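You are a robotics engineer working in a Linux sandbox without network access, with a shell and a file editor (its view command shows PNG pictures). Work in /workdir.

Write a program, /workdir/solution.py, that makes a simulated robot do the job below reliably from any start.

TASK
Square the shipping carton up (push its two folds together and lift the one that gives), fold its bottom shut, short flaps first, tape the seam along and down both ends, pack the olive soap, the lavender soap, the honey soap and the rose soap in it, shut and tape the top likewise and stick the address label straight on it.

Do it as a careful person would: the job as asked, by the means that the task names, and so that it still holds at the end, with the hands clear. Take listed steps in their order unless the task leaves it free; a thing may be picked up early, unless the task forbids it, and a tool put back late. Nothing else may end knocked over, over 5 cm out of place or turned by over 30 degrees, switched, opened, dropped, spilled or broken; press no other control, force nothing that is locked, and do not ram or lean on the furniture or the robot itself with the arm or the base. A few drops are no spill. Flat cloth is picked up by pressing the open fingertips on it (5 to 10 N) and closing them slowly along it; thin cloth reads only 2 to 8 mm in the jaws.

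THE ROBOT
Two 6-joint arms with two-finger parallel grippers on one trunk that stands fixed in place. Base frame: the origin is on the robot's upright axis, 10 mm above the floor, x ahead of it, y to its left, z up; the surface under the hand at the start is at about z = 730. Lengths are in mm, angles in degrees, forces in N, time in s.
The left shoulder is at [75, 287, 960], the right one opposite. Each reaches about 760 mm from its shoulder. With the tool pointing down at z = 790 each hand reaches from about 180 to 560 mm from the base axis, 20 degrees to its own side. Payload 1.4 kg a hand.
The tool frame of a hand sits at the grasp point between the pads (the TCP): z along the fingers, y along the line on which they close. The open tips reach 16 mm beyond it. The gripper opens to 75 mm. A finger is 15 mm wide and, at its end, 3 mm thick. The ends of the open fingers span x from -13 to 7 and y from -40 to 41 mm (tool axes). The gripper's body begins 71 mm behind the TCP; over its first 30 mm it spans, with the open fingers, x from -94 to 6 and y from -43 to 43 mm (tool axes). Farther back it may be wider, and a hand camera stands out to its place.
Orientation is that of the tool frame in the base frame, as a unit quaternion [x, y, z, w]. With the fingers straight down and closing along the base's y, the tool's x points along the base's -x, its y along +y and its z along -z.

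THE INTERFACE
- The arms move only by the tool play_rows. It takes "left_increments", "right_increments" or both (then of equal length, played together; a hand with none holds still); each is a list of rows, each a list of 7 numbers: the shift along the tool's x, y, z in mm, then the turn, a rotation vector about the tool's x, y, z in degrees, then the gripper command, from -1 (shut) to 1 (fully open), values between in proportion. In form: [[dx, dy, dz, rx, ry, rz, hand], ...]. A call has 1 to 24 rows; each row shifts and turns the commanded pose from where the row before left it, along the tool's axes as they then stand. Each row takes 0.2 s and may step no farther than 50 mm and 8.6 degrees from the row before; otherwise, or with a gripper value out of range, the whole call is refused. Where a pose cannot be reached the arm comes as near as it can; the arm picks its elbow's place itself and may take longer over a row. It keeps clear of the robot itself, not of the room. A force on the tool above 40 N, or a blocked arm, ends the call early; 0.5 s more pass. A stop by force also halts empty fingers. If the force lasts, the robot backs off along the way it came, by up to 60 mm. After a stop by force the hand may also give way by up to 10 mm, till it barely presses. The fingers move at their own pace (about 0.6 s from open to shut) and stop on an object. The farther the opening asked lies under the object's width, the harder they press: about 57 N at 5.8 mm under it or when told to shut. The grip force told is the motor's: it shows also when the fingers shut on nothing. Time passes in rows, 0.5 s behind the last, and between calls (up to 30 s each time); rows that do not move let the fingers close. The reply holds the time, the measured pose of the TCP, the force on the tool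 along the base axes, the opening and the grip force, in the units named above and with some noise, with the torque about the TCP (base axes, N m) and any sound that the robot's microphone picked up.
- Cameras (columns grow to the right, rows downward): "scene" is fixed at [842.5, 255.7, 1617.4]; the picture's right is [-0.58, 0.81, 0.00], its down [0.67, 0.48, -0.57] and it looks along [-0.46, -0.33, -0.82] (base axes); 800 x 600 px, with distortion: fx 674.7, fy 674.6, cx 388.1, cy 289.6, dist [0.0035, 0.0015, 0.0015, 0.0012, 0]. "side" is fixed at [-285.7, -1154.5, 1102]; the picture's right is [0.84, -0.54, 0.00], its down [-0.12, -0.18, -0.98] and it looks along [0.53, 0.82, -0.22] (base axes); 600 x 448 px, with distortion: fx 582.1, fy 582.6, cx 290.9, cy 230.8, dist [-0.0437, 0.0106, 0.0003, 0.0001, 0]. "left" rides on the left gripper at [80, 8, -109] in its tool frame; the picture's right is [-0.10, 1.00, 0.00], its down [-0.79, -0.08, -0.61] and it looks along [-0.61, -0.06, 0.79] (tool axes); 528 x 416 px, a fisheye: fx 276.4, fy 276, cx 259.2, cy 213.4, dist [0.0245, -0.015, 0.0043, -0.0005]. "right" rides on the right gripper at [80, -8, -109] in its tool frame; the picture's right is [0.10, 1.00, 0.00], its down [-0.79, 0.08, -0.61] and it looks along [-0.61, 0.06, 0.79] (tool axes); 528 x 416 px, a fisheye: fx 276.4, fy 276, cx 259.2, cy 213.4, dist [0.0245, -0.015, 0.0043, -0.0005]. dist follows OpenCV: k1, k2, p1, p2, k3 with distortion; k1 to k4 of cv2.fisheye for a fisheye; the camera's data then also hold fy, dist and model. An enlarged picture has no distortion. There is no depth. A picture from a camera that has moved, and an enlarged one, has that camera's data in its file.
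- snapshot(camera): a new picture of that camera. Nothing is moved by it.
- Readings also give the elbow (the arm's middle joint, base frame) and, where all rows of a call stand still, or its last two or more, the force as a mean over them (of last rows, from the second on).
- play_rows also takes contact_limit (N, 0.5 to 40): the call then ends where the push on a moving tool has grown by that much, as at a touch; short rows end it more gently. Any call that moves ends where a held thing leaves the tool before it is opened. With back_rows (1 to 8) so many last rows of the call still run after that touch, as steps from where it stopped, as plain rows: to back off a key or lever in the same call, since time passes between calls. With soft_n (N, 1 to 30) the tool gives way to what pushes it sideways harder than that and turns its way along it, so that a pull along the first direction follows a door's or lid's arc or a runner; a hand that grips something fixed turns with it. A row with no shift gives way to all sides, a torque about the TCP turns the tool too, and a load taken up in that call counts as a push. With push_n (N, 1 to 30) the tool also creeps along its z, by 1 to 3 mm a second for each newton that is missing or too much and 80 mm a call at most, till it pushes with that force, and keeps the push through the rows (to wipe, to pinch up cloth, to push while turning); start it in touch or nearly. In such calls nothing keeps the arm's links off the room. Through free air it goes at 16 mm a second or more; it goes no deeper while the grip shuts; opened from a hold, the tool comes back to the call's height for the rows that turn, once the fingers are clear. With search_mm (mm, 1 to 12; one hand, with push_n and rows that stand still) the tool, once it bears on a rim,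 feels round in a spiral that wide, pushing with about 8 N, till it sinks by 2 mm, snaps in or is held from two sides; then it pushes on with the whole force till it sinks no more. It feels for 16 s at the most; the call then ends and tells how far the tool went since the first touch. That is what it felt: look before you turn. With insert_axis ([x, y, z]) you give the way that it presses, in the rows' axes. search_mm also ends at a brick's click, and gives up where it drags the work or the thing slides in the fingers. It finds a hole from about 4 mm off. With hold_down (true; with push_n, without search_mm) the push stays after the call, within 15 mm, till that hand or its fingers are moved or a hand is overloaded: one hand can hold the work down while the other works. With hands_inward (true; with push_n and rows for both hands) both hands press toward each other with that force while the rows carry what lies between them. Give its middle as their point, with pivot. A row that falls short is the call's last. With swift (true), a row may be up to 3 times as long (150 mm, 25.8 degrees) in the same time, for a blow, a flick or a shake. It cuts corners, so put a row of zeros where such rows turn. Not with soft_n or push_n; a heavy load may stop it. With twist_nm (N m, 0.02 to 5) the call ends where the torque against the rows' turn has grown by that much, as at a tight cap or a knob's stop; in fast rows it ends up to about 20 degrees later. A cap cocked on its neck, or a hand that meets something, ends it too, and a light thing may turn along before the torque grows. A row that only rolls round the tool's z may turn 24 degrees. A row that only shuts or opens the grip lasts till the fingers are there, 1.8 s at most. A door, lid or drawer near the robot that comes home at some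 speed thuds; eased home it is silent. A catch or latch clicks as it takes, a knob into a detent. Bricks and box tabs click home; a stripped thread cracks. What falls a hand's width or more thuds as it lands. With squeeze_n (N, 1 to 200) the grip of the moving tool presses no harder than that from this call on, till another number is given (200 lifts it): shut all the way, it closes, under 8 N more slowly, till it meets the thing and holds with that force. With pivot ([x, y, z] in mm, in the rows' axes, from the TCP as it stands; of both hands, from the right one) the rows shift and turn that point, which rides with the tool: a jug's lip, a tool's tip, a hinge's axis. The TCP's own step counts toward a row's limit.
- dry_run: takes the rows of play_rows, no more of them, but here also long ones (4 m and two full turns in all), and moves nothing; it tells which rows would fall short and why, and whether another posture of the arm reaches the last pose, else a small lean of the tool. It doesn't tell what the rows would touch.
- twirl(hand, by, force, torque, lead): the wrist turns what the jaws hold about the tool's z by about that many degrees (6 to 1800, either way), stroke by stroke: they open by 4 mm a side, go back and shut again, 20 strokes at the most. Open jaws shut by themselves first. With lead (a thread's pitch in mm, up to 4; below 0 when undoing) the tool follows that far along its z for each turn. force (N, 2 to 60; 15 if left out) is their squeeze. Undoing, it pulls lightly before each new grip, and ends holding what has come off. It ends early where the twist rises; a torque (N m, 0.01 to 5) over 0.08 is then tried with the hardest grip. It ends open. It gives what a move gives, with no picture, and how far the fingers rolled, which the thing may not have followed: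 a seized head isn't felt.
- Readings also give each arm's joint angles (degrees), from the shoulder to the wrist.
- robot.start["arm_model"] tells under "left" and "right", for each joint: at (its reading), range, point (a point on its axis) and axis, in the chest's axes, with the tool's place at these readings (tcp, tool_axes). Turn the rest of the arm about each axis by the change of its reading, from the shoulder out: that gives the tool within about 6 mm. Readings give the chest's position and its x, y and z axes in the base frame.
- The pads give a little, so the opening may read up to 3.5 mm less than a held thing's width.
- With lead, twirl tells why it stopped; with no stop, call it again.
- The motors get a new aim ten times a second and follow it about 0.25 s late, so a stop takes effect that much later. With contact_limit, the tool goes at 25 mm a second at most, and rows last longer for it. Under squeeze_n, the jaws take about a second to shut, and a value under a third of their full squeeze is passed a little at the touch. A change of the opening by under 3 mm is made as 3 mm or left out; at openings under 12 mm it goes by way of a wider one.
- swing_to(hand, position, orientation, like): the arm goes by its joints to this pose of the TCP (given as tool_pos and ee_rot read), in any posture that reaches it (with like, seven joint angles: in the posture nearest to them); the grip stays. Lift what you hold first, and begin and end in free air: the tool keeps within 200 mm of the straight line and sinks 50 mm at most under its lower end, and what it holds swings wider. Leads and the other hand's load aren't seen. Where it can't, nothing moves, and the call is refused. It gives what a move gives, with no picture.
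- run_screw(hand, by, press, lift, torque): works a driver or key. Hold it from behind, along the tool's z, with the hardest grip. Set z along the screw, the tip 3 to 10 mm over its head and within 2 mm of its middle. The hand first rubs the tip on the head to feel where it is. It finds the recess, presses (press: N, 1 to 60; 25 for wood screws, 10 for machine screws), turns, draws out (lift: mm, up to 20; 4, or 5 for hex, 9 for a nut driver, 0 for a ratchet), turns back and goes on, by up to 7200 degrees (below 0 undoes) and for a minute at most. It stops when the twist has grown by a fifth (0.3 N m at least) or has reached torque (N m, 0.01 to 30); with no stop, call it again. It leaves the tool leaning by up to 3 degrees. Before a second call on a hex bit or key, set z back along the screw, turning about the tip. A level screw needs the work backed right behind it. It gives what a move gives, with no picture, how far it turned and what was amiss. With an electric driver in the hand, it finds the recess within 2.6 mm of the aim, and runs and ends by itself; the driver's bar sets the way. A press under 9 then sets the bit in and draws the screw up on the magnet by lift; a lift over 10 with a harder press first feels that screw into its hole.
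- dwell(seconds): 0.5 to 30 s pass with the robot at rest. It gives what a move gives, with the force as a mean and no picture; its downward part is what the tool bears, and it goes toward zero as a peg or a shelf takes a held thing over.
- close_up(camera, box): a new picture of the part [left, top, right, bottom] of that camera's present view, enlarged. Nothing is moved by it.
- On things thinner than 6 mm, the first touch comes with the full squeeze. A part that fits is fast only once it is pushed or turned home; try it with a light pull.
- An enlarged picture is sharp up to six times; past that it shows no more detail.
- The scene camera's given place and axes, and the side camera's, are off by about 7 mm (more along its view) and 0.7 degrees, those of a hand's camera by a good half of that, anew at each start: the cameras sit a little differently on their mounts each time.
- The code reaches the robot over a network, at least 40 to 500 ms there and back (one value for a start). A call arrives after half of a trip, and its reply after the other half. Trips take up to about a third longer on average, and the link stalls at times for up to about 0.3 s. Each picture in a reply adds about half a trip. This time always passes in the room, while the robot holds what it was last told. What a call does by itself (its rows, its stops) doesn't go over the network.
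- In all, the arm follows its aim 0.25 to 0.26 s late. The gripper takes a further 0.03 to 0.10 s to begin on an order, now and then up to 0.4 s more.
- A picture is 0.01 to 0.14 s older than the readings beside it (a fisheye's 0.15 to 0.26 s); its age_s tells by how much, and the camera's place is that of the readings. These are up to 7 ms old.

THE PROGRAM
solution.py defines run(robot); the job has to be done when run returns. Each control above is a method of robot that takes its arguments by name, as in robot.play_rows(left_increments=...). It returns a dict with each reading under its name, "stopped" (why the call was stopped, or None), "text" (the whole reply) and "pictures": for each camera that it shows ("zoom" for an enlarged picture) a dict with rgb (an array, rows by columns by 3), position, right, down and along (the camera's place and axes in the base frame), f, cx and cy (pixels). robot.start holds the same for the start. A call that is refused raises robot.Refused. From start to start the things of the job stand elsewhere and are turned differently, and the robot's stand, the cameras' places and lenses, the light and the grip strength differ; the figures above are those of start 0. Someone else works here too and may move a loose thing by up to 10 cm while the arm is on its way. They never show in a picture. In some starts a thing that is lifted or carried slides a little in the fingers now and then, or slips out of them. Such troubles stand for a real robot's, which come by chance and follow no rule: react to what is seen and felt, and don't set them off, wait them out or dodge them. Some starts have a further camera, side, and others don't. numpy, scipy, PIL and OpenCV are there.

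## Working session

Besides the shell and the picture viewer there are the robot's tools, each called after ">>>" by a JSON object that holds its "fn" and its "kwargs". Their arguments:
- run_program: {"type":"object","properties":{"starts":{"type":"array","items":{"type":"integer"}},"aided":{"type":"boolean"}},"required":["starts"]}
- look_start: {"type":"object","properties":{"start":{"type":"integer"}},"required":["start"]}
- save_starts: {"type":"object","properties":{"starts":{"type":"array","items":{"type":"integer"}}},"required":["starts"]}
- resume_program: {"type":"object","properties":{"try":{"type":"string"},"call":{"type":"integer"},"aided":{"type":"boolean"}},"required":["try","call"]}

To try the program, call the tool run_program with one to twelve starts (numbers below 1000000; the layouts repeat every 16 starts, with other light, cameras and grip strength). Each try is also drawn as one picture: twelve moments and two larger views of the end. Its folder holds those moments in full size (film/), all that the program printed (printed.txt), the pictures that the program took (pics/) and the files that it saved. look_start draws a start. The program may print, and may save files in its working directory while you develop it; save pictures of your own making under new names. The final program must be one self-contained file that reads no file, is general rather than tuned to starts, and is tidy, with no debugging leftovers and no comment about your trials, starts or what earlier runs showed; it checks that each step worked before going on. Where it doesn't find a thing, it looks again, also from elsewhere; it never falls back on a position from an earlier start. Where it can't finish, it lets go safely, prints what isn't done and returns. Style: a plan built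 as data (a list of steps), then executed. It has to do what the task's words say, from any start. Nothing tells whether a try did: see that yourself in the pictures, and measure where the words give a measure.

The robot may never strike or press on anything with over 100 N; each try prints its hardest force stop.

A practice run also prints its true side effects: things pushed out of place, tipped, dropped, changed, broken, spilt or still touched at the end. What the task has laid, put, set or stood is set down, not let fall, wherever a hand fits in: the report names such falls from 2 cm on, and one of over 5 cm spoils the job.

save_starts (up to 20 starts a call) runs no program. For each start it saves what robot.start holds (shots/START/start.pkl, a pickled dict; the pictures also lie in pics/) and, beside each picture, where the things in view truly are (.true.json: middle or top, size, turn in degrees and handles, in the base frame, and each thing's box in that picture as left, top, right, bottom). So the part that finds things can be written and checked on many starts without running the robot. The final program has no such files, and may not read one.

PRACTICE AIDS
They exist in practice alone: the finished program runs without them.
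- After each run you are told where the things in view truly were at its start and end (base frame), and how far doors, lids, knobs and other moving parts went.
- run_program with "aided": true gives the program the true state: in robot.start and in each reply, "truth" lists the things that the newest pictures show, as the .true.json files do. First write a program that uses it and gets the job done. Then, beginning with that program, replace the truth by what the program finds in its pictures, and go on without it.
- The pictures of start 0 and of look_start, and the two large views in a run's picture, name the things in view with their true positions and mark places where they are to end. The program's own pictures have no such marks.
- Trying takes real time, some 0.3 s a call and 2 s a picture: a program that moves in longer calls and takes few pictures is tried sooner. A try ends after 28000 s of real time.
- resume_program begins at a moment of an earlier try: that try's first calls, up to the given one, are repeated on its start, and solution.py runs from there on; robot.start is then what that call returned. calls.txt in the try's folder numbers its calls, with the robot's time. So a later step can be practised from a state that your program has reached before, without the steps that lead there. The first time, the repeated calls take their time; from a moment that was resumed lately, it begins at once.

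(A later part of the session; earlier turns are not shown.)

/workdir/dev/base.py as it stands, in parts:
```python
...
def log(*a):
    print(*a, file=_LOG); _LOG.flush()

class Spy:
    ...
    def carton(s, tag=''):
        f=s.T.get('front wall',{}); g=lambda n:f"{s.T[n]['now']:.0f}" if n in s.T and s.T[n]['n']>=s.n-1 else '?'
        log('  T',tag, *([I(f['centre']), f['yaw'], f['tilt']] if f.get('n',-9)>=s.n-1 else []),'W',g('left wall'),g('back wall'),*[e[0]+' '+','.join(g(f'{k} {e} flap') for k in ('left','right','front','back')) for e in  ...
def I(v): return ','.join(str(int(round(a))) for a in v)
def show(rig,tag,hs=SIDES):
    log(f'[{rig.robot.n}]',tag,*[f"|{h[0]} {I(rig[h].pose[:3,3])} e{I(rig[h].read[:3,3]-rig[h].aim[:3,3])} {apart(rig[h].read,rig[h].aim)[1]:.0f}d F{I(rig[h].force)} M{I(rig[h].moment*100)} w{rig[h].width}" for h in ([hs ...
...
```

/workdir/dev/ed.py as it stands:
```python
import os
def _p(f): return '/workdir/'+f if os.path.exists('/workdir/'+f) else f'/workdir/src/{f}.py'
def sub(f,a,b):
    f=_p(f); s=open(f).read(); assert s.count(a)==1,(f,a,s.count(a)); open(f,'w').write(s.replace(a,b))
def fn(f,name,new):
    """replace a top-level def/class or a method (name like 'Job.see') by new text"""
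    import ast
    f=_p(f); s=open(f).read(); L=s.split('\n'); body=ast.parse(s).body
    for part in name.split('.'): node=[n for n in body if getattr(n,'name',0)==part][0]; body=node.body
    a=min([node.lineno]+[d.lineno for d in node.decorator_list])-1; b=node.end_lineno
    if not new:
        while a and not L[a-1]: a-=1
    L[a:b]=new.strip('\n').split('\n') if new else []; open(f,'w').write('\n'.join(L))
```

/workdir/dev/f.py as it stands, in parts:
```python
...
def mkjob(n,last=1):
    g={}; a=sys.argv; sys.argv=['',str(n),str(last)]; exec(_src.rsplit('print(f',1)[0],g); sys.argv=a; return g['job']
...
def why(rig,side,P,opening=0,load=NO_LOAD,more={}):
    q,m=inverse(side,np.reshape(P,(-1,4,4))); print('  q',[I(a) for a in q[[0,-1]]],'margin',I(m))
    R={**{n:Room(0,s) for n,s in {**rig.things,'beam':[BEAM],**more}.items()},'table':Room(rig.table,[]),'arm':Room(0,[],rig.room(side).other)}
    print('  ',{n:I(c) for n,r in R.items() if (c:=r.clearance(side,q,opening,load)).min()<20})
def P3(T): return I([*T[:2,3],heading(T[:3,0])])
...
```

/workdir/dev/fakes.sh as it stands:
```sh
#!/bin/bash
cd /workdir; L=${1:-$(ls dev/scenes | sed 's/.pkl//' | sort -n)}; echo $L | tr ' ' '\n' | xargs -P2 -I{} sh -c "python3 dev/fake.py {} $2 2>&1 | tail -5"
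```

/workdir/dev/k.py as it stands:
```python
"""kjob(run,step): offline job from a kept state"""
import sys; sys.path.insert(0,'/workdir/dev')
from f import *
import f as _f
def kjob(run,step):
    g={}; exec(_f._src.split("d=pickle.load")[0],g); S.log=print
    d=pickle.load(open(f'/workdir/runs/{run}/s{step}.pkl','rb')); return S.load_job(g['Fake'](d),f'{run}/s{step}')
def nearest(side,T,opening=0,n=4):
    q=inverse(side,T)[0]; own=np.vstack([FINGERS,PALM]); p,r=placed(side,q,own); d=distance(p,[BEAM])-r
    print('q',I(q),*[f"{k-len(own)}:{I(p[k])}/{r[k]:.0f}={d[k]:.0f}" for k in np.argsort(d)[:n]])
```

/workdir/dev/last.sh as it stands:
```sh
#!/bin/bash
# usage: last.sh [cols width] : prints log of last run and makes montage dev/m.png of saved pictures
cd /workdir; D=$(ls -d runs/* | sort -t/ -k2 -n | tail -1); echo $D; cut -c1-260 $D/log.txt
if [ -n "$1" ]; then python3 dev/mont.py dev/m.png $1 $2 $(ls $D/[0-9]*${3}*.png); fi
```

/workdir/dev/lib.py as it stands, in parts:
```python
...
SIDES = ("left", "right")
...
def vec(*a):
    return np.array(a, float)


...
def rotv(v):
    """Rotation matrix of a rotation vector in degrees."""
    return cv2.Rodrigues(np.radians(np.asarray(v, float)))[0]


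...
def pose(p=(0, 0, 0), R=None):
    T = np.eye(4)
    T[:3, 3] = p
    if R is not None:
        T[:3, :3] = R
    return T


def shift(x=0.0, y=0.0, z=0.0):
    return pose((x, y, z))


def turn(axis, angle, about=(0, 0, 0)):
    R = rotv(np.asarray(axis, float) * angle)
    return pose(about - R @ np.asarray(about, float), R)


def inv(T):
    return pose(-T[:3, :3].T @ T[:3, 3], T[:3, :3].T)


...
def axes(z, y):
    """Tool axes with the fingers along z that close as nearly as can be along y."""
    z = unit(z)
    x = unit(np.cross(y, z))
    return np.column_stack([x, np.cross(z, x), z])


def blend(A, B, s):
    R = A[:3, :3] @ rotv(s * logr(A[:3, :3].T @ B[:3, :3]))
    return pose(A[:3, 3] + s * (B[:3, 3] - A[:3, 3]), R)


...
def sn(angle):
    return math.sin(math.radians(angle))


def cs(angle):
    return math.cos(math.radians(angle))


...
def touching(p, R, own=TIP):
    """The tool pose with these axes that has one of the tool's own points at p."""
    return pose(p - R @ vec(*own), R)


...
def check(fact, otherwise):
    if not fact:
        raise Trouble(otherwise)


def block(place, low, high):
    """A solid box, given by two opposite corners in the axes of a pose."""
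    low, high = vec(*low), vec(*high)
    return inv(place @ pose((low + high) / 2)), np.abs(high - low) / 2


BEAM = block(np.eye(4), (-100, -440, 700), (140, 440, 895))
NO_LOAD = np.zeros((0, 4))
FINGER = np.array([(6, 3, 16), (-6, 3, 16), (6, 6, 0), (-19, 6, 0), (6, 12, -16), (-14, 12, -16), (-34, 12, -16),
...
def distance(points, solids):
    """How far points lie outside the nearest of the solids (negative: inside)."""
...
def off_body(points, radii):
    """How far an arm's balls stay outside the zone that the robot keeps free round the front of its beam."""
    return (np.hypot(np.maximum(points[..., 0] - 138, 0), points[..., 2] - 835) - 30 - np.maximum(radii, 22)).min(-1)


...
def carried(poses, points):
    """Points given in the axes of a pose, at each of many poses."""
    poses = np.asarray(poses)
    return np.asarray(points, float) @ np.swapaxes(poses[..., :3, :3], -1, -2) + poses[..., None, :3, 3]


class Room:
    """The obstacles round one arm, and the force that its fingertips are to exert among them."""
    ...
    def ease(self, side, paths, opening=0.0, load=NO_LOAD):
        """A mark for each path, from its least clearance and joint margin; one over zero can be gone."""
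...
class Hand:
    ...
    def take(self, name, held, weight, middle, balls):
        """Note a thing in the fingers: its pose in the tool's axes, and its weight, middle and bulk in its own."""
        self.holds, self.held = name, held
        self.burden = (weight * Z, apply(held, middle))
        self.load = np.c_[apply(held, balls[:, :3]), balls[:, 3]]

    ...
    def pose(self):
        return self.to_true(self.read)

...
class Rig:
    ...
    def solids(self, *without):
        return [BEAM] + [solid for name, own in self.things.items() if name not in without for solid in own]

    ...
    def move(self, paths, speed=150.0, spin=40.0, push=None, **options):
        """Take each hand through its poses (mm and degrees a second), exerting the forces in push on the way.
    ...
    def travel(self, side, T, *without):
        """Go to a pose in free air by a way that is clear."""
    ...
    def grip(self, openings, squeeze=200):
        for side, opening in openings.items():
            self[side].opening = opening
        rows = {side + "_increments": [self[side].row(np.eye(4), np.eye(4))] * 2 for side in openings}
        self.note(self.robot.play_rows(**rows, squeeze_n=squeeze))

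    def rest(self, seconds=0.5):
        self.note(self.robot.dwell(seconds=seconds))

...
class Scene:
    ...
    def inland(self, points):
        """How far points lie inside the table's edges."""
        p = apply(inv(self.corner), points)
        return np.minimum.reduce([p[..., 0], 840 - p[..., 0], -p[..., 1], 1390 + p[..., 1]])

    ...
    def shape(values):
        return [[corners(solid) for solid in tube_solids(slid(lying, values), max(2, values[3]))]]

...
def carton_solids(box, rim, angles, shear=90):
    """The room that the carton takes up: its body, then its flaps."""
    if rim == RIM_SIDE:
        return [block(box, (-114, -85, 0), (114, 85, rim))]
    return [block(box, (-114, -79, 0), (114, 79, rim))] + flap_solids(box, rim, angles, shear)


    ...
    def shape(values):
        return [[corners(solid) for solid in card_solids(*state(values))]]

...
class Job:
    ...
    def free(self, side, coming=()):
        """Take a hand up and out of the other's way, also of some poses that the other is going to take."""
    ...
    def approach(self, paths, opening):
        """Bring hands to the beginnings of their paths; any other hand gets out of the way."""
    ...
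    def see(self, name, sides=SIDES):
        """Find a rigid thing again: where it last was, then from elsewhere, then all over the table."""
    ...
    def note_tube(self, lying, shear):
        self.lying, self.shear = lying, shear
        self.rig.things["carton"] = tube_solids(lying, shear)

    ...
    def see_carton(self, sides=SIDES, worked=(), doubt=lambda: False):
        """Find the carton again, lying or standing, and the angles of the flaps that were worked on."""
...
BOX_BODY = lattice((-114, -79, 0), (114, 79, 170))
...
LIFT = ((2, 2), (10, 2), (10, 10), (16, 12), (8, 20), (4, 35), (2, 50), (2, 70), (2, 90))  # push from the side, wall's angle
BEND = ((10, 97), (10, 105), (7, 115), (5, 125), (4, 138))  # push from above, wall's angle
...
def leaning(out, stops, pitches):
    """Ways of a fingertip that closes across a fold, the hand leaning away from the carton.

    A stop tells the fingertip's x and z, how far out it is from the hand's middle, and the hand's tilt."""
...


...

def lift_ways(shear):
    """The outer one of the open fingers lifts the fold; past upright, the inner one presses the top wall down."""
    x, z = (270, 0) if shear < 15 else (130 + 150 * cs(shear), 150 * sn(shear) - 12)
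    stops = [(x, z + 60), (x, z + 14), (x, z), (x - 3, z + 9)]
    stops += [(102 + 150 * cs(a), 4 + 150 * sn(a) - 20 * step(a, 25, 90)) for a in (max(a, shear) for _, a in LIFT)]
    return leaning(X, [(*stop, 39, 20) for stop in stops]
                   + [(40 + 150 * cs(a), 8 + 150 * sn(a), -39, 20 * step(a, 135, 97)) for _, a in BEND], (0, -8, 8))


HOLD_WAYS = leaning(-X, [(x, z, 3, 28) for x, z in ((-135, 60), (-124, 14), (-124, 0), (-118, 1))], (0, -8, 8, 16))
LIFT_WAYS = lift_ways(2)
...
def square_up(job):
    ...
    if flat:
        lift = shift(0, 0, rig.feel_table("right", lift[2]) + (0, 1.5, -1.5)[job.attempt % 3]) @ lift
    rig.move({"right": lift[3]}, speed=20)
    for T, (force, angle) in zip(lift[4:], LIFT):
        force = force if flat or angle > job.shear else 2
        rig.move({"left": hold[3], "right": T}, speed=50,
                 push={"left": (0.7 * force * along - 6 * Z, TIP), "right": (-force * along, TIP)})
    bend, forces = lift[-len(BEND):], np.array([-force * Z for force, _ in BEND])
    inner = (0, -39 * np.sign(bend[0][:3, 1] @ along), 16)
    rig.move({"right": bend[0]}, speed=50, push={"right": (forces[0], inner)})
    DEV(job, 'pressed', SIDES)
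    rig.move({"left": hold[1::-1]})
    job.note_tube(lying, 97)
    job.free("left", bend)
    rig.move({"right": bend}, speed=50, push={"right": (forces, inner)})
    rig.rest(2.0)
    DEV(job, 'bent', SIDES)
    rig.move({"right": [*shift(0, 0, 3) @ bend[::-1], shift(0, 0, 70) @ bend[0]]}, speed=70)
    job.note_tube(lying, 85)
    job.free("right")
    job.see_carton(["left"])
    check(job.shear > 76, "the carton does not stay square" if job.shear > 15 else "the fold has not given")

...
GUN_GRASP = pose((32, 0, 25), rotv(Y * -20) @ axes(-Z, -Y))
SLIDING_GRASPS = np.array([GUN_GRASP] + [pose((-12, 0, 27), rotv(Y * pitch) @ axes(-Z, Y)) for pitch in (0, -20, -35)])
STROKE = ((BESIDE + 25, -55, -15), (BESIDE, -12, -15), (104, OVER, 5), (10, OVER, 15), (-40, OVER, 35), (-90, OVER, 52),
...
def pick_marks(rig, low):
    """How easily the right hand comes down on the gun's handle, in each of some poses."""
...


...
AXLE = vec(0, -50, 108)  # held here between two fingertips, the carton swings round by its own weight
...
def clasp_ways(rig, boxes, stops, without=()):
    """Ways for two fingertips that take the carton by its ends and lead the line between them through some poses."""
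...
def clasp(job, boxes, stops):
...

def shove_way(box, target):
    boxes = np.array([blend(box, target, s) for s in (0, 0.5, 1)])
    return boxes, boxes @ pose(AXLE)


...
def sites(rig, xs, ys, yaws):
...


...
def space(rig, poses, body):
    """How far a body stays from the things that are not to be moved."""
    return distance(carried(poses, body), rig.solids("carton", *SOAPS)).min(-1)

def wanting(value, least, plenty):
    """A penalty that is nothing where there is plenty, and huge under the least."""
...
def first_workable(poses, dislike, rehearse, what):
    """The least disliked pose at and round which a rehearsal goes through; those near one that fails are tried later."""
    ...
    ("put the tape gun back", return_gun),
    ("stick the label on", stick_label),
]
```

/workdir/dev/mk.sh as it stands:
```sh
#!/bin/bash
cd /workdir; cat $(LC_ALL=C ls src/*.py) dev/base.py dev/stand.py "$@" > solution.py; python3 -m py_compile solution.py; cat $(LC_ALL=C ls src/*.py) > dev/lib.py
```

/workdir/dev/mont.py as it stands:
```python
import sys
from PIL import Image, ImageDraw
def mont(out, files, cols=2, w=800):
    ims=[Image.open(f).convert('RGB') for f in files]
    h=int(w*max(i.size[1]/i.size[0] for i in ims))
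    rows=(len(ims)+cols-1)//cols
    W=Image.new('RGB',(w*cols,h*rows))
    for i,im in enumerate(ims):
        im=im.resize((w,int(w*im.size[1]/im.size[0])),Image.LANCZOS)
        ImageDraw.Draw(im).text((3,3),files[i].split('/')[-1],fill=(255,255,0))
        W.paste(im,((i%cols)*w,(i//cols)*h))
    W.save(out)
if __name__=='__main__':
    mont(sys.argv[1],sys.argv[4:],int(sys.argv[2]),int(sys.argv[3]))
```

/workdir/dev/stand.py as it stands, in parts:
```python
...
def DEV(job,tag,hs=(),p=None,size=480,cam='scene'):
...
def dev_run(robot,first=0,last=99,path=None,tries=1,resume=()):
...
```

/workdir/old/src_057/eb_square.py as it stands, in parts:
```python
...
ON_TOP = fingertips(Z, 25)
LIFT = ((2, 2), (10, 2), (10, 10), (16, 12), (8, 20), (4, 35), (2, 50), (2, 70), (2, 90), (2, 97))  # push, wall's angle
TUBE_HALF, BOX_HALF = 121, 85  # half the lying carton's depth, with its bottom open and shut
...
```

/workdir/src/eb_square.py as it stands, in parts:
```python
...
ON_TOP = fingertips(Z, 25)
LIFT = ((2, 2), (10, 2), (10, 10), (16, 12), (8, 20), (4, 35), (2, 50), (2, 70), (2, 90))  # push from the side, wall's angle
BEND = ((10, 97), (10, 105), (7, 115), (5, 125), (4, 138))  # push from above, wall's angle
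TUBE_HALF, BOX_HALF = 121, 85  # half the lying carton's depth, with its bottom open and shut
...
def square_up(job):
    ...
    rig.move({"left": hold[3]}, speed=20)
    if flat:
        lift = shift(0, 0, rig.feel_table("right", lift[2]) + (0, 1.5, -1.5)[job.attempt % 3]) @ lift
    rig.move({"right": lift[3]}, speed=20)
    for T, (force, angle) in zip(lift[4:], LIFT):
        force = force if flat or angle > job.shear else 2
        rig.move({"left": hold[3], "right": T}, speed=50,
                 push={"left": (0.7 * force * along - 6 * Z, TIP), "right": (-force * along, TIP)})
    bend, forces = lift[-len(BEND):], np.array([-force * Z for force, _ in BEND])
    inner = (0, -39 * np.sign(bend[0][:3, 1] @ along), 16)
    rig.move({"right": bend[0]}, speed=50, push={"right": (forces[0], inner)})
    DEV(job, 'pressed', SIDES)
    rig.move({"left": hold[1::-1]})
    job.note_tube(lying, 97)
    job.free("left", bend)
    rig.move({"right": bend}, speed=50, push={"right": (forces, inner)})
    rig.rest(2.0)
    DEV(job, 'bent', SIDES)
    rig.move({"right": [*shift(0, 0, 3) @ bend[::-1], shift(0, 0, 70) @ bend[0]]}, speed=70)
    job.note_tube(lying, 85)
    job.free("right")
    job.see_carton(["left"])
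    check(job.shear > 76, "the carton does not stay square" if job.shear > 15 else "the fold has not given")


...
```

View /workdir/dev/m.png

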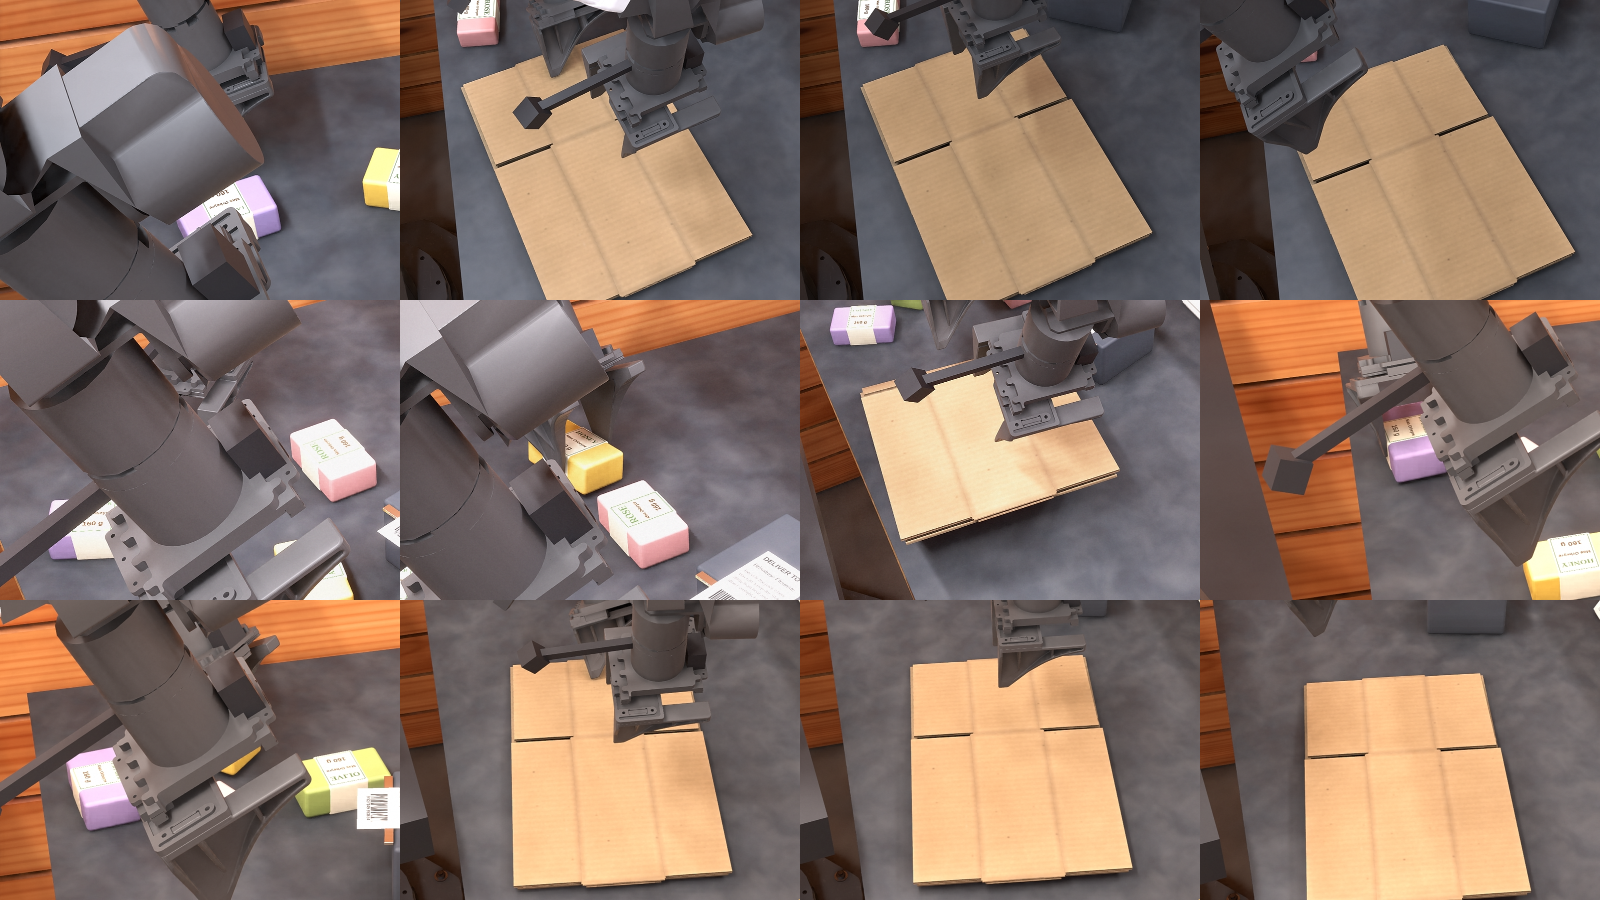

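```bash
cd /workdir && sed -n 100,113p runs/059_start11/calls.txt | cut -c1-200; cd dev; python3 - <<'E'
from k import *
job=kjob('059_start11',5); print(job.rig.table, job.lying[:3,3]); print(lift_ways(2)[0][:,:3,3].T)
E
```

```text
100 168.7 s play_rows
101 170.7 s play_rows
102 172.1 s play_rows
103 173.3 s play_rows
104 174.8 s play_rows
105 176.1 s play_rows
106 177.5 s play_rows
107 178.8 s play_rows
108 180.1 s play_rows
109 181.3 s play_rows
110 183.1 s play_rows
111 184.8 s play_rows
112 186.3 s play_rows
113 187.4 s play_rows
731.618597604424 [ 415.5 -186.9  731.6]
[[238.8 238.8 238.8 235.8 220.7 220.7 218.5 217.5 211.8 193.7 167.2 122.1  70.8  63.8  43.1  17.9  -5.7 -32.5]
 [  0.    0.    0.    0.    0.    0.    0.    0.    0.    0.    0.    0.    0.    0.    0.    0.    0.    0. ]
 [ 88.4  42.4  28.4  37.4  37.6  37.6  58.4  63.6  83.7 115.3 139.6 159.5 162.4 158.6 157.7 152.6 143.2 124.4]]
```

```bash
cd /workdir && python3 - <<'E'
import sys,re; sys.path.insert(0,'dev')
from ed import *
sub('eb_square','''    rig.move({"right": bend[0]}, speed=50, push={"right": (forces[0], inner)})
''','''    DEV(job, 'up', SIDES); log(lift[2][2, 3] - rig.table - 28.4, hold[2][2, 3] - rig.table)
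    for s in (0, .3, .6, 1):
        rig.move({"right": bend[0]}, speed=20, push={"right": (s * forces[0], inner)}); show(rig, s, 'right')
''')
E
cat > dev/exp.py <<'E'
def run(robot): dev_run(robot,tries=1,resume=[('059_start11',5)],last=7)
E
dev/mk.sh dev/exp.py
```

```text
(no output)
```

>>> {"fn": "resume_program", "kwargs": {"try": "059_start11", "call": 94, "aided": true}}

```text
start 11: the program ran to its end; ended at 188 s after 22 calls; force stops 1, the hardest at 43 N; side effects: so carton right is still touched; so carton back is still touched; so carton left is still touched; so carton left top is still touched; picture: runs/060_start11/film.png
truly, at the start (base frame, mm): shipping carton middle [442.0, -265.0, 733.0], turned -53.0 degrees; olive soap middle [426.0, -40.0, 748.0], turned 149.0 degrees; shipping carton inside top [411.0, -289.0, 810.0], turned -53.0 degrees; lavender soap middle [389.0, 200.0, 748.0], turned -176.0 degrees; honey soap middle [569.0, 176.0, 748.0], turned 146.0 degrees; rose soap middle [340.0, 56.0, 748.0], turned -107.0 degrees; address label middle [612.0, 9.0, 806.0], turned -130.0 degrees; shipping carton left bottom flap middle [357.0, -285.0, 740.0], turned to 0.0 degrees (shut 90.0, open 0.0); shipping carton left wall middle [421.0, -237.0, 740.0], turned to 2.0 degrees (shut 90.0, open 0.0); shipping carton front bottom flap middle [375.0, -315.0, 733.0], turned to 0.0 degrees (shut 90.0, open 0.0); shipping carton left top flap middle [485.0, -189.0, 740.0], turned to 0.0 degrees (shut 90.0, open 0.0); shipping carton front top flap middle [509.0, -214.0, 733.0], turned to 0.0 degrees (shut 90.0, open 0.0); shipping carton back bottom flap middle [466.0, -435.0, 742.0], turned to 0.0 degrees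 (shut 90.0, open 0.0); shipping carton back wall middle [533.0, -384.0, 742.0], turned to 178.0 degrees (shut 90.0, open 0.0); shipping carton back top flap middle [600.0, -334.0, 742.0], turned to 0.0 degrees (shut 90.0, open 0.0); shipping carton right bottom flap middle [490.0, -461.0, 736.0], turned to -0.0 degrees (shut 90.0, open 0.0)
truly, at the end (base frame, mm): shipping carton middle [406.0, -183.0, 734.0], turned -88.0 degrees; olive soap middle [394.0, 306.0, 748.0], turned 170.0 degrees; shipping carton inside top [366.0, -185.0, 810.0], turned -88.0 degrees; lavender soap middle [389.0, 200.0, 748.0], turned -176.0 degrees; honey soap middle [569.0, 176.0, 748.0], turned 146.0 degrees; rose soap middle [340.0, 56.0, 748.0], turned -107.0 degrees; address label middle [612.0, 9.0, 806.0], turned -130.0 degrees; shipping carton left wall middle [402.0, -67.0, 811.0], turned to 93.4 degrees (shut 90.0, open 0.0); shipping carton back wall middle [406.0, -174.0, 887.0], turned to 86.6 degrees (shut 90.0, open 0.0); shipping carton left top flap middle [482.0, -65.0, 811.0], turned to 1.7 degrees (shut 90.0, open 0.0); shipping carton left bottom flap middle [322.0, -70.0, 811.0], turned to 0.0 degrees (shut 90.0, open 0.0); shipping carton right wall middle [410.0, -291.0, 810.0], turned to 93.4 degrees (shut 90.0, open 0.0); shipping carton back bottom flap middle [322.0, -177.0, 887.0], turned to 0.0 degrees (shut 90.0, open 0.0); shipping carton back top flap middle [489.0, -172.0, 887.0], turned to 0.0 degrees (shut 90.0, open 0.0); shipping carton right bottom flap middle [330.0, -293.0, 810.0], turned to -0.0 degrees (shut 90.0, open 0.0); shipping carton right top flap middle [489.0, -288.0, 810.0], turned to -0.0 degrees (shut 90.0, open 0.0)
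truly, parts that move: shipping carton left bottom flap turns from 90 (shut) to 0 (open) degrees: 0 at the start, 0 to 0 on the way, 0 at the end; shipping carton left wall turns from 90 (shut) to 0 (open) degrees: 2 at the start, 2 to 93.6 on the way, 93.4 at the end; shipping carton front bottom flap turns from 90 (shut) to 0 (open) degrees: 0 at the start, 0 to 0 on the way, 0 at the end; shipping carton left top flap turns from 90 (shut) to 0 (open) degrees: 0 at the start, 0 to 3.4 on the way, 1.7 at the end; shipping carton front top flap turns from 90 (shut) to 0 (open) degrees: 0 at the start, 0 to 0 on the way, 0 at the end; shipping carton back bottom flap turns from 90 (shut) to 0 (open) degrees: 0 at the start, 0 to 0 on the way, 0 at the end; shipping carton back wall turns from 90 (shut) to 0 (open) degrees: 178 at the start, 86.4 to 178 on the way, 86.6 at the end; shipping carton back top flap turns from 90 (shut) to 0 (open) degrees: 0 at the start, 0 to 0 on the way, 0 at the end
```

```bash
cd /workdir && dev/last.sh 3 450
```

```text
runs/060_start11
#5 [94] 159s square the carton up
[111] up |l 411,-60,745 e3,-3,9 2d F-2,5,9 M-8,1,0 w0.0 |r 415,-259,908 e-3,-9,11 2d F3,-2,28 M-98,-28,26 w74.2
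1.2636848232660682 14.674464025502743
[113] 0 |r 414,-251,907 e-5,0,15 1d F3,-4,32 M-112,-30,21 w74.2
[114] 0.3 |r 414,-252,906 e-8,4,19 3d F4,-2,37 M-123,-30,26 w74.0
  [115] stopped in row 2 (right hand): the force on the tool passed its limit at 43 N (the readings are from after the stop)
TROUBLE stopped in row 2 (right hand): the force on the tool passed its limit at 43 N (the readings are from after the stop); the commanded pose is now the measured one
```

View /workdir/dev/m.png

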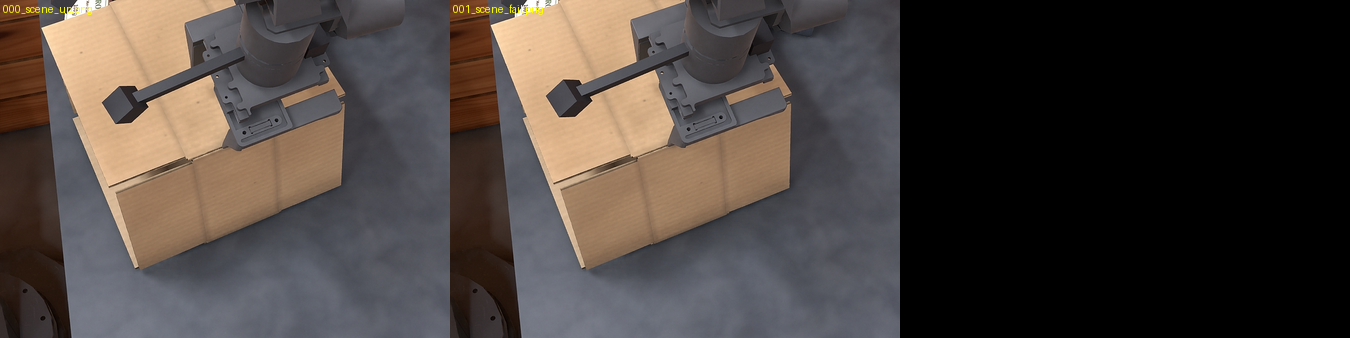

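```bash
cd /workdir && python3 - <<'E'
import sys,re; sys.path.insert(0,'dev')
from ed import *
sub('eb_square','''    DEV(job, 'up', SIDES); log(lift[2][2, 3] - rig.table - 28.4, hold[2][2, 3] - rig.table)
    for s in (0, .3, .6, 1):
        rig.move({"right": bend[0]}, speed=20, push={"right": (s * forces[0], inner)}); show(rig, s, 'right')
''','''    rig.move({"right": bend[0]}, speed=30, push={"right": (forces[0], outer)})
''')
sub('eb_square','inner = (0, -39 *','outer = (0, 39 *'); sub('eb_square','(forces, inner)','(forces, outer)')
fn('eb_square','leaning','''def leaning(out, tilt, across, stops, pitches):
    """Ways along some x and z of a fingertip that closes across a fold, the hand leaning away from the carton."""
    return np.array([[touching(vec(x, 0, z), rotv(X * pitch) @ axes(-out * sn(tilt) - Z * cs(tilt), way * out), (0, way * across, 16))
                      for x, z in stops] for pitch in pitches for way in (1, -1)])
''')
fn('eb_square','lift_ways','''def lift_ways(shear):
    """The outer one of the open fingers comes down beside the fold and leads it round."""
    x, z = 120 + 150 * cs(shear), 150 * sn(shear) - 5
    return leaning(X, 20, 39, [(x, z + 60), (x, z + 14), (x, z), (x - 3, z + 9 - 6 * sn(shear))]
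                   + [(102 + 150 * cs(a), 4 + 150 * sn(a)) for a in (max(a, shear) for _, a in LIFT + BEND)], (0, -8, 8))
''')
sub('eb_square','leaning(-X, [(x, z, 3, 28) for x, z in ((-135, 60), (-124, 14), (-124, 0), (-118, 1))],','leaning(-X, 28, 3, ((-135, 60), (-124, 14), (-124, 0), (-118, 1)),')
sub('eb_square','''    rig.move({"right": bend}, speed=50, push={"right": (forces, outer)})
''','''    rig.move({"right": bend[:3]}, speed=50, push={"right": (forces[:3], outer)}); DEV(job, 'half', 'right')
    rig.move({"right": bend[3:]}, speed=50, push={"right": (forces[3:], outer)})
''')
E
dev/mk.sh dev/exp.py
```

```text
(no output)
```

>>> {"fn": "resume_program", "kwargs": {"try": "059_start11", "call": 94, "aided": true}}

```text
start 11: the program ran to its end; ended at 240 s after 49 calls; force stops 0; side effects: none; picture: runs/061_start11/film.png
truly, at the start (base frame, mm): shipping carton middle [442.0, -265.0, 733.0], turned -53.0 degrees; olive soap middle [426.0, -40.0, 748.0], turned 149.0 degrees; shipping carton inside top [411.0, -289.0, 810.0], turned -53.0 degrees; lavender soap middle [389.0, 200.0, 748.0], turned -176.0 degrees; honey soap middle [569.0, 176.0, 748.0], turned 146.0 degrees; rose soap middle [340.0, 56.0, 748.0], turned -107.0 degrees; address label middle [612.0, 9.0, 806.0], turned -130.0 degrees; shipping carton left bottom flap middle [357.0, -285.0, 740.0], turned to 0.0 degrees (shut 90.0, open 0.0); shipping carton left wall middle [421.0, -237.0, 740.0], turned to 2.0 degrees (shut 90.0, open 0.0); shipping carton front bottom flap middle [375.0, -315.0, 733.0], turned to 0.0 degrees (shut 90.0, open 0.0); shipping carton left top flap middle [485.0, -189.0, 740.0], turned to 0.0 degrees (shut 90.0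, open 0.0); shipping carton front top flap middle [509.0, -214.0, 733.0], turned to 0.0 degrees (shut 90.0, open 0.0); shipping carton back bottom flap middle [466.0, -435.0, 742.0], turned to 0.0 degrees (shut 90.0, open 0.0); shipping carton back wall middle [533.0, -384.0, 742.0], turned to 178.0 degrees (shut 90.0, open 0.0); shipping carton back top flap middle [600.0, -334.0, 742.0], turned to 0.0 degrees (shut 90.0, open 0.0); shipping carton right bottom flap middle [490.0, -461.0, 736.0], turned to -0.0 degrees (shut 90.0, open 0.0)
truly, at the end (base frame, mm): shipping carton middle [261.0, -186.0, 853.0], turned -88.0 degrees; olive soap middle [394.0, 306.0, 748.0], turned 170.0 degrees; shipping carton inside top [338.0, -183.0, 892.0], turned -88.0 degrees; lavender soap middle [389.0, 200.0, 748.0], turned -176.0 degrees; honey soap middle [569.0, 176.0, 748.0], turned 146.0 degrees; rose soap middle [340.0, 56.0, 748.0], turned -107.0 degrees; address label middle [612.0, 9.0, 806.0], turned -130.0 degrees; shipping carton right bottom flap middle [342.0, -300.0, 933.0], turned to -0.0 degrees (shut 90.0, open 0.0); shipping carton left bottom flap middle [334.0, -76.0, 933.0], turned to 0.0 degrees (shut 90.0, open 0.0); shipping carton right wall middle [343.0, -300.0, 853.0], turned to 86.1 degrees (shut 90.0, open 0.0); shipping carton front bottom flap middle [261.0, -186.0, 937.0], turned to 0.0 degrees (shut 90.0, open 0.0); shipping carton left wall middle [334.0, -76.0, 853.0], turned to 86.1 degrees (shut 90.0, open 0.0); shipping carton back bottom flap middle [415.0, -190.0, 937.0], turned to -0.1 degrees (shut 90.0, open 0.0); shipping carton right top flap middle [342.0, -300.0, 773.0], turned to -0.0 degrees (shut 90.0, open 0.0); shipping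 carton back wall middle [415.0, -190.0, 853.0], turned to 93.9 degrees (shut 90.0, open 0.0); shipping carton front top flap middle [262.0, -186.0, 769.0], turned to 1.5 degrees (shut 90.0, open 0.0)
truly, parts that move: shipping carton left bottom flap turns from 90 (shut) to 0 (open) degrees: 0 at the start, 0 to 0 on the way, 0 at the end; shipping carton left wall turns from 90 (shut) to 0 (open) degrees: 2 at the start, 2 to 135 on the way, 86.1 at the end; shipping carton front bottom flap turns from 90 (shut) to 0 (open) degrees: 0 at the start, 0 to 0 on the way, 0 at the end; shipping carton left top flap turns from 90 (shut) to 0 (open) degrees: 0 at the start, 0 to 3.2 on the way, 1.3 at the end; shipping carton front top flap turns from 90 (shut) to 0 (open) degrees: 0 at the start, 0 to 1.5 on the way, 1.5 at the end; shipping carton back bottom flap turns from 90 (shut) to 0 (open) degrees: 0 at the start, -3.6 to 0 on the way, -0.1 at the end; shipping carton back wall turns from 90 (shut) to 0 (open) degrees: 178 at the start, 45 to 178 on the way, 93.9 at the end; shipping carton back top flap turns from 90 (shut) to 0 (open) degrees: 0 at the start, 0 to 0 on the way, 0 at the end
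```

```bash
cd /workdir && dev/last.sh 4 380
```

```text
runs/061_start11
#5 [94] 159s square the carton up
[112] pressed |l 409,-61,745 e1,-4,9 2d F-1,5,6 M-48,7,8 w0.0 |r 417,-250,910 e-11,-5,8 3d F1,-4,21 M-81,-22,0 w74.8
[116] half |r 416,-191,897 e-5,7,4 2d F-2,1,4 M-5,3,1 w74.8
[119] bent |l 300,302,1032 e4,2,1 1d F1,0,1 M2,-2,-3 w0.0 |r 412,-151,869 e-4,-3,9 1d F3,-4,21 M-75,-20,13 w74.5
  [126] carton l 415,-181,-87 d -6,0,0 a 90 true [87.5] q 87/1
#6 [127] 214s stand the carton bottom up
[134] pinched |l 373,-159,957 e-1,2,2 1d F-1,0,-1 M9,-6,5 w2.7
  [142] carton l 348,-189,-87 d 4,3,0 a 0,1,0,0 true -0,-0,0,0 sh 86/86 q 84/3
#7 [143] end
```

View /workdir/dev/m.png

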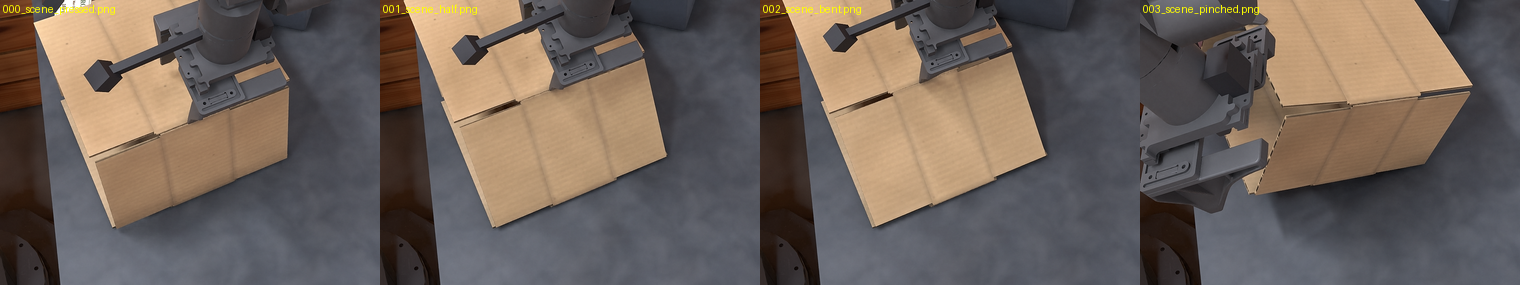

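```bash
cd /workdir && python3 - <<'E'
import sys,re; sys.path.insert(0,'dev')
from ed import *
sub('eb_square','''BEND = ((10, 97), (10, 105), (7, 115), (5, 125), (4, 138))  # push from above, wall's angle''','''BEND = (97, 105, 115, 125, 133)''')
sub('eb_square','# push from the side, wall','# push, wall')
sub('eb_square','for a in (max(a, shear) for _, a in LIFT + BEND)]','for a in (*(max(a, shear) for _, a in LIFT), *BEND)]')
s=open('src/eb_square.py').read(); a=s.index('    bend, forces = lift'); b=s.index('    rig.rest(2.0)')
s=s[:a]+'''    bend = lift[-len(BEND):]
    weight = {"right": (-5 * Z, (0, 39 * np.sign(bend[0][:3, 1] @ along), 16))}  # keeps the carton from sliding
    rig.move({"right": bend[0]}, speed=30, push=weight)
    show(rig, 'pressed', 'right')
    rig.move({"left": hold[1::-1]})
    job.note_tube(lying, 97)
    job.free("left", bend)
    rig.move({"right": bend}, speed=50, push=weight)
'''+s[b:]
open('src/eb_square.py','w').write(s)
sub('eb_square',"DEV(job, 'bent', SIDES)","DEV(job, 'bent', 'right')")
E
cat > src/j_label.py <<'E'


# ---------------------------------------------------------------- the label

LABEL_TIP = vec(-28, 0, 0)  # where the fingertips hold it, from its middle
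PINCHES = np.array(list(product(range(-45, 46, 15), (1, -1), (5, 15, 25, 35))))  # skew, way, dip
LABEL_BALLS = np.array([(x, y, 0, 18) for x in (-25, 0, 25) for y in (-15, 15)], float)
LABEL_SPOTS = np.array([turn(Z, way) @ shift(x, y) for way, x, y in product((0, 180), (-25, 0), (-38, 38))])


def label_grasp(skew, way, dip):
    """The tool on the label's free end, one finger above and one below it."""
    return touching(LABEL_TIP, rotv(Z * skew) @ axes(X * cs(dip) - Z * sn(dip), way * Z))


def peel_ways(feeder):
    """For each pinch, the way to the label's free end and off the feeder with it."""
    stops = feeder @ np.array([shift(x, 0, 75 + z) for x, z in ((-50, 0), (0, 0), (-80, 8), (-90, 50))])
    return np.array([stops @ label_grasp(*pinch) for pinch in PINCHES])


def lay_ways(top):
    """For each pinch and spot, the way that lays the label on the carton, its far end first, and leaves it."""
    stops = top @ LABEL_SPOTS[:, None] @ [shift(x, 0, z) for x, z in ((14, 80), (14, 42), (4, 24), (0, 4), (-30, 8), (-45, 50))]
    return np.array([stops @ label_grasp(skew, way, 32) for skew, way, _ in PINCHES])


def label_ways(job):
    """The hand that takes the label, its ways off the feeder and onto the carton, and where the label is to lie."""
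    rig, top = job.rig, job.box @ shift(0, 0, job.rim + 4)
    peels, lays = peel_ways(job.scene["label"]), lay_ways(top)
    marks = np.array([np.minimum(Room(rig.table, rig.solids("label")).ease(side, peels, 30)[:, None],
                                 Room(rig.table, rig.solids("carton")).ease(side, lays.reshape(-1, *lays.shape[2:]), 12)
                                 .reshape(lays.shape[:2])) for side in SIDES])
    log('  label', I(marks.max((1, 2))))
    check(marks.max() > 1, "no hand has a clear way to the label")
    dislike = np.abs(PINCHES) @ (0.1, 0, 0.1)
    side, k, spot = np.unravel_index(np.where(marks < 1, -999, marks - dislike[:, None]).argmax(), marks.shape)
    log('  label', SIDES[side], PINCHES[k], spot)
    return SIDES[side], peels[k], lays[k, spot], top @ LABEL_SPOTS[spot]


def stick_label(job):
    rig = job.rig
    job.see("label")
    side, peel, lay, spot = label_ways(job)
    job.approach({side: peel}, 30)
    rig.move({side: peel[1]}, speed=50)
    DEV(job, 'at', [side], peel[1][:3, 3], 260)
    rig.grip({side: 0})
    DEV(job, 'shut', [side], peel[1][:3, 3], 260)
    rig.move({side: peel[2]}, speed=40)
    DEV(job, 'out', [side], peel[2][:3, 3], 260)
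    rig.move({side: peel[3]}, speed=40)
    rig[side].take("label", inv(label_grasp(0, 1, 0)), 0, (0, 0, 0), LABEL_BALLS)
    rig.travel(side, lay[0])
    DEV(job, 'over', [side], lay[0][:3, 3], 260)
    for T in lay[1:4]:
        rig.move({side: T}, speed=40)
        DEV(job, 'lay', [side], T[:3, 3], 260)
E
cat > dev/exp.py <<'E'
def run(robot): dev_run(robot,tries=1)
E
dev/mk.sh dev/exp.py; SHOW=label dev/fakes.sh
```

```text
L0 robot 263s cpu 22s FAIL #11 tape the bottom: no hand can turn the tape gun @tape>take_gun>slide_gun><lambda>>check
L1 robot 980s cpu 30s label 23,22|label left [ 0 -1 35] 0
L2 robot 910s cpu 29s label 23,23|label left [-15   1  25] 0
L3 robot 940s cpu 28s label 23,21|label left [-15  -1  25] 0
L4 robot 869s cpu 27s label 23,23|label left [ 0  1 35] 1
L5 robot 1020s cpu 30s label -5,-4|FAIL #25 stick the label on: no hand has a clear way to the label @stick_label>label_ways><lambda>>check
L6 robot 930s cpu 25s label 23,9|label left [-30  -1  35] 0
L7 robot 895s cpu 28s label 23,23|label left [ 0  1 25] 1
L8 robot 953s cpu 29s label 22,1|label left [-30  -1  25] 0
L9 robot 888s cpu 26s label 23,20|label left [ 0  1 25] 0
L10 robot 278s cpu 19s FAIL #11 tape the bottom: no hand can turn the tape gun @tape>take_gun>slide_gun><lambda>>check
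L11 robot 852s cpu 24s label 23,23|label left [ 0 -1 15] 0
L12 robot 888s cpu 29s label 22,15|label left [-15  -1  35] 0
L13 robot 867s cpu 28s label -2,-6|FAIL #25 stick the label on: no hand has a clear way to the label @stick_label>label_ways><lambda>>check
L14 robot 322s cpu 20s FAIL #11 tape the bottom: no hand can turn the tape gun @tape>take_gun>slide_gun><lambda>>check
L15 robot 843s cpu 26s label -3,-9|FAIL #25 stick the label on: no hand has a clear way to the label @stick_label>label_ways><lambda>>check
```

```bash
cd /workdir && python3 - <<'E'
import sys,re; sys.path.insert(0,'dev')
from ed import *
sub('ab_room','''    return (np.hypot(np.maximum(points[..., 0] - 138, 0), points[..., 2] - 835) - 30 - np.maximum(radii, 22)).min(-1)''',
'''    return (distance(points, [BEAM_CORE]) - 30 - np.maximum(radii, 22)).min(-1)''')
sub('ab_room','NO_LOAD =','BEAM_CORE = block(np.eye(4), (-100, -430, 835), (138, 430, 835))\nNO_LOAD =')
sub('ab_room','round the front of its beam','round its beam')
fn('h_turn','shove_way','''def shove_way(box, target, held=AXLE):
    boxes = np.array([blend(box, target, s) for s in (0, 0.5, 1)])
    return boxes, boxes @ pose(held)
''')
fn('j_label','label_ways','''def label_ways(job, box):
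    """The hand that takes the label, its ways off the feeder and onto the carton, and where the label is to lie."""
    rig, top = job.rig, box @ shift(0, 0, job.rim + 4)
    peels, lays = peel_ways(job.scene["label"]), lay_ways(top)
    room = Room(rig.table, rig.solids("label", "carton") + carton_solids(box, job.rim, job.flaps))
    marks = np.array([np.minimum(room.ease(side, peels, 30)[:, None], Room(rig.table, rig.solids("carton"))
                                 .ease(side, np.concatenate(lays), 12).reshape(lays.shape[:2])) for side in SIDES])
    check(marks.max() > 8, "no hand has a clear way to the label")
    dislike = np.abs(PINCHES) @ (0.1, 0, 0.1)
    side, k, spot = np.unravel_index(np.where(marks < 8, -999, marks - dislike[:, None]).argmax(), marks.shape)
    log('  label', SIDES[side], PINCHES[k], spot, round(marks[side, k, spot]))
    return SIDES[side], peels[k], lays[k, spot], top @ LABEL_SPOTS[spot]


def clear_feeder(job):
    """Slide the shut carton aside where it blocks the way to the label."""
    rig, middle = job.rig, (0, 0, 60)
    job.see("label")
    with suppress(Trouble):
        label_ways(job, job.box)
        return
    boxes = sites(rig, range(340, 501, 20), range(-380, 121, 25), range(-100, -49, 10))
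    feeder = [block(job.scene["label"], (-300, -60, 0), (0, 60, 75))]
    dislike = (wanting(np.min([space(rig, [blend(job.box, box, s) for box in boxes], BOX_BODY) for s in (0.5, 1)], axis=0), 12, 40)
               + wanting(job.scene.inland(carried(boxes, BOX_BODY)).min(1), 0, 30)
               + 2 * wanting(distance(carried(boxes, BOX_BODY), feeder).min(1), -30, 50)
               + np.linalg.norm((boxes - job.box)[:, :2] * (100, 100, 0, 1), axis=(1, 2)) / 40)

    def rehearse(box):
        label_ways(job, box)
        clasp_ways(rig, *shove_way(job.box, box, middle))

    site = first_workable(boxes, dislike, rehearse, "label the carton")
    clasp(job, *shove_way(job.box, site, middle))
    job.box = site
    job.see_carton()
    label_ways(job, job.box)
''')
sub('j_label','''    job.see("label")
    side, peel, lay, spot = label_ways(job)''','''    side, peel, lay, spot = label_ways(job, job.box)''')
sub('z_plan','''    ("stick the label on"''','''    ("clear the way to the label", clear_feeder),
    ("stick the label on"''')
E
dev/mk.sh dev/exp.py; SHOW=site,dock dev/fakes.sh "0 5 10 13 14 15" | sed 's/shut.*square//'
```

```text
L0 robot 880s cpu 30s  380,-120 -64 d 20
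L5 robot 1076s cpu 32s  395,-220 -96 d 14|dock 0,30,30 3 23|dock -15,-26,-30 3 23|label 460,-380 -90 d 11
L10 robot 867s cpu 29s  395,-160 -72 d 4
L13 robot 920s cpu 33s  380,-160 -64 d 27 1|dock 0,0,20 2 23|dock 0,0,-20 2 23|label 400,-330 -70 d 7
L14 robot 322s cpu 23s  395,-40 -64 d 11|FAIL #11 tape the bottom: no hand can turn the tape gun @tape>take_gun>slide_gun><lambda>>check
L15 robot 902s cpu 33s  395,-80 -88 d 14|label 380,-355 -80 d 6
```

```bash
cd /workdir/dev && python3 - <<'E'
from f import *
job=mkjob(14); rig=job.rig; g=job.scene['gun']; print(P3(g))
for G in SLIDING_GRASPS: why(rig,'right',[shift(0,0,60)@g@G,g@G],60)
rig.things.pop('carton')
for x,way in product((-12,32),(1,-1)):
    print(x,way,[[round(pick_marks(rig,(g@pose((x,0,26),rotv(X*r)@rotv(Y*p)@axes(-Z,way*Y)))[None])[0]) for p in(-35,-20,0,20,35)] for r in(0,)])
E
```

```text
170,-496,-18
  q ['-75,-7,156,20,17,124', '-75,12,160,-3,17,124'] margin -8,-8
   {'walls': '-40,-44', 'leaflet': '-40,-44', 'carton': '-40,-44', 'gun': '-40,-44', 'label': '-40,-44', 'olive': '-40,-44', 'lavender': '-40,-44', 'honey': '-40,-44', 'rose': '-40,-44', 'beam': '-40,-44', 'table': '-40,-44', 'arm': '-40,-44'}
  q ['-56,6,135,40,0,-38', '-56,17,140,24,0,-38'] margin 40,35
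   {'walls': '-16,-21', 'leaflet': '-16,-21', 'carton': '-16,-21', 'gun': '-16,-21', 'label': '-16,-21', 'olive': '-16,-21', 'lavender': '-16,-21', 'honey': '-16,-21', 'rose': '-16,-21', 'beam': '-16,-21', 'table': '-16,-21', 'arm': '-16,-21'}
  q ['-66,-8,147,27,15,-46', '-66,5,154,7,15,-46'] margin 27,21
   {'walls': '-21,-40', 'leaflet': '-21,-40', 'carton': '-21,-40', 'gun': '-21,-40', 'label': '-21,-40', 'olive': '-21,-40', 'lavender': '-21,-40', 'honey': '-21,-40', 'rose': '-21,-40', 'beam': '-21,-40', 'table': '-21,-40', 'arm': '-21,-40'}
  q ['-76,-15,156,19,29,-53', '-76,2,162,-5,29,-53'] margin 19,12
   {'walls': '-27,-47', 'leaflet': '-27,-47', 'carton': '-27,-47', 'gun': '-27,-47', 'label': '-27,-47', 'olive': '-27,-47', 'lavender': '-27,-47', 'honey': '-27,-47', 'rose': '-27,-47', 'beam': '-27,-47', 'table': '-27,-47', 'arm': '-27,-47'}
-12 1 [[-53, -44, -22, -16, -20]]
-12 -1 [[-56, -54, -14, -35, -50]]
32 1 [[-28, -9, 20, 22, 21]]
32 -1 [[-2, -12, -28, -45, -57]]
```

```bash
cd /workdir && python3 - <<'E'
import sys,re; sys.path.insert(0,'dev')
from ed import *
sub('g_tape','''[pose((-12, 0, 27), rotv(Y * pitch) @ axes(-Z, Y)) for pitch in (0, -20, -35)])''','''[pose((x, 0, z), rotv(Y * pitch) @ axes(-Z, Y)) for x, z, pitch in
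                                         ((-12, 27, 0), (-12, 27, -20), (-12, 27, -35), (14, 32, 0))])''')
E
dev/mk.sh dev/exp.py; SHOW=site,dock dev/fakes.sh "14" | sed 's/shut.*square//'
```

```text
L14 robot 898s cpu 29s  395,-40 -64 d 11|dock 0,-90,20 4 7|dock 31,85,-20 4 7
```

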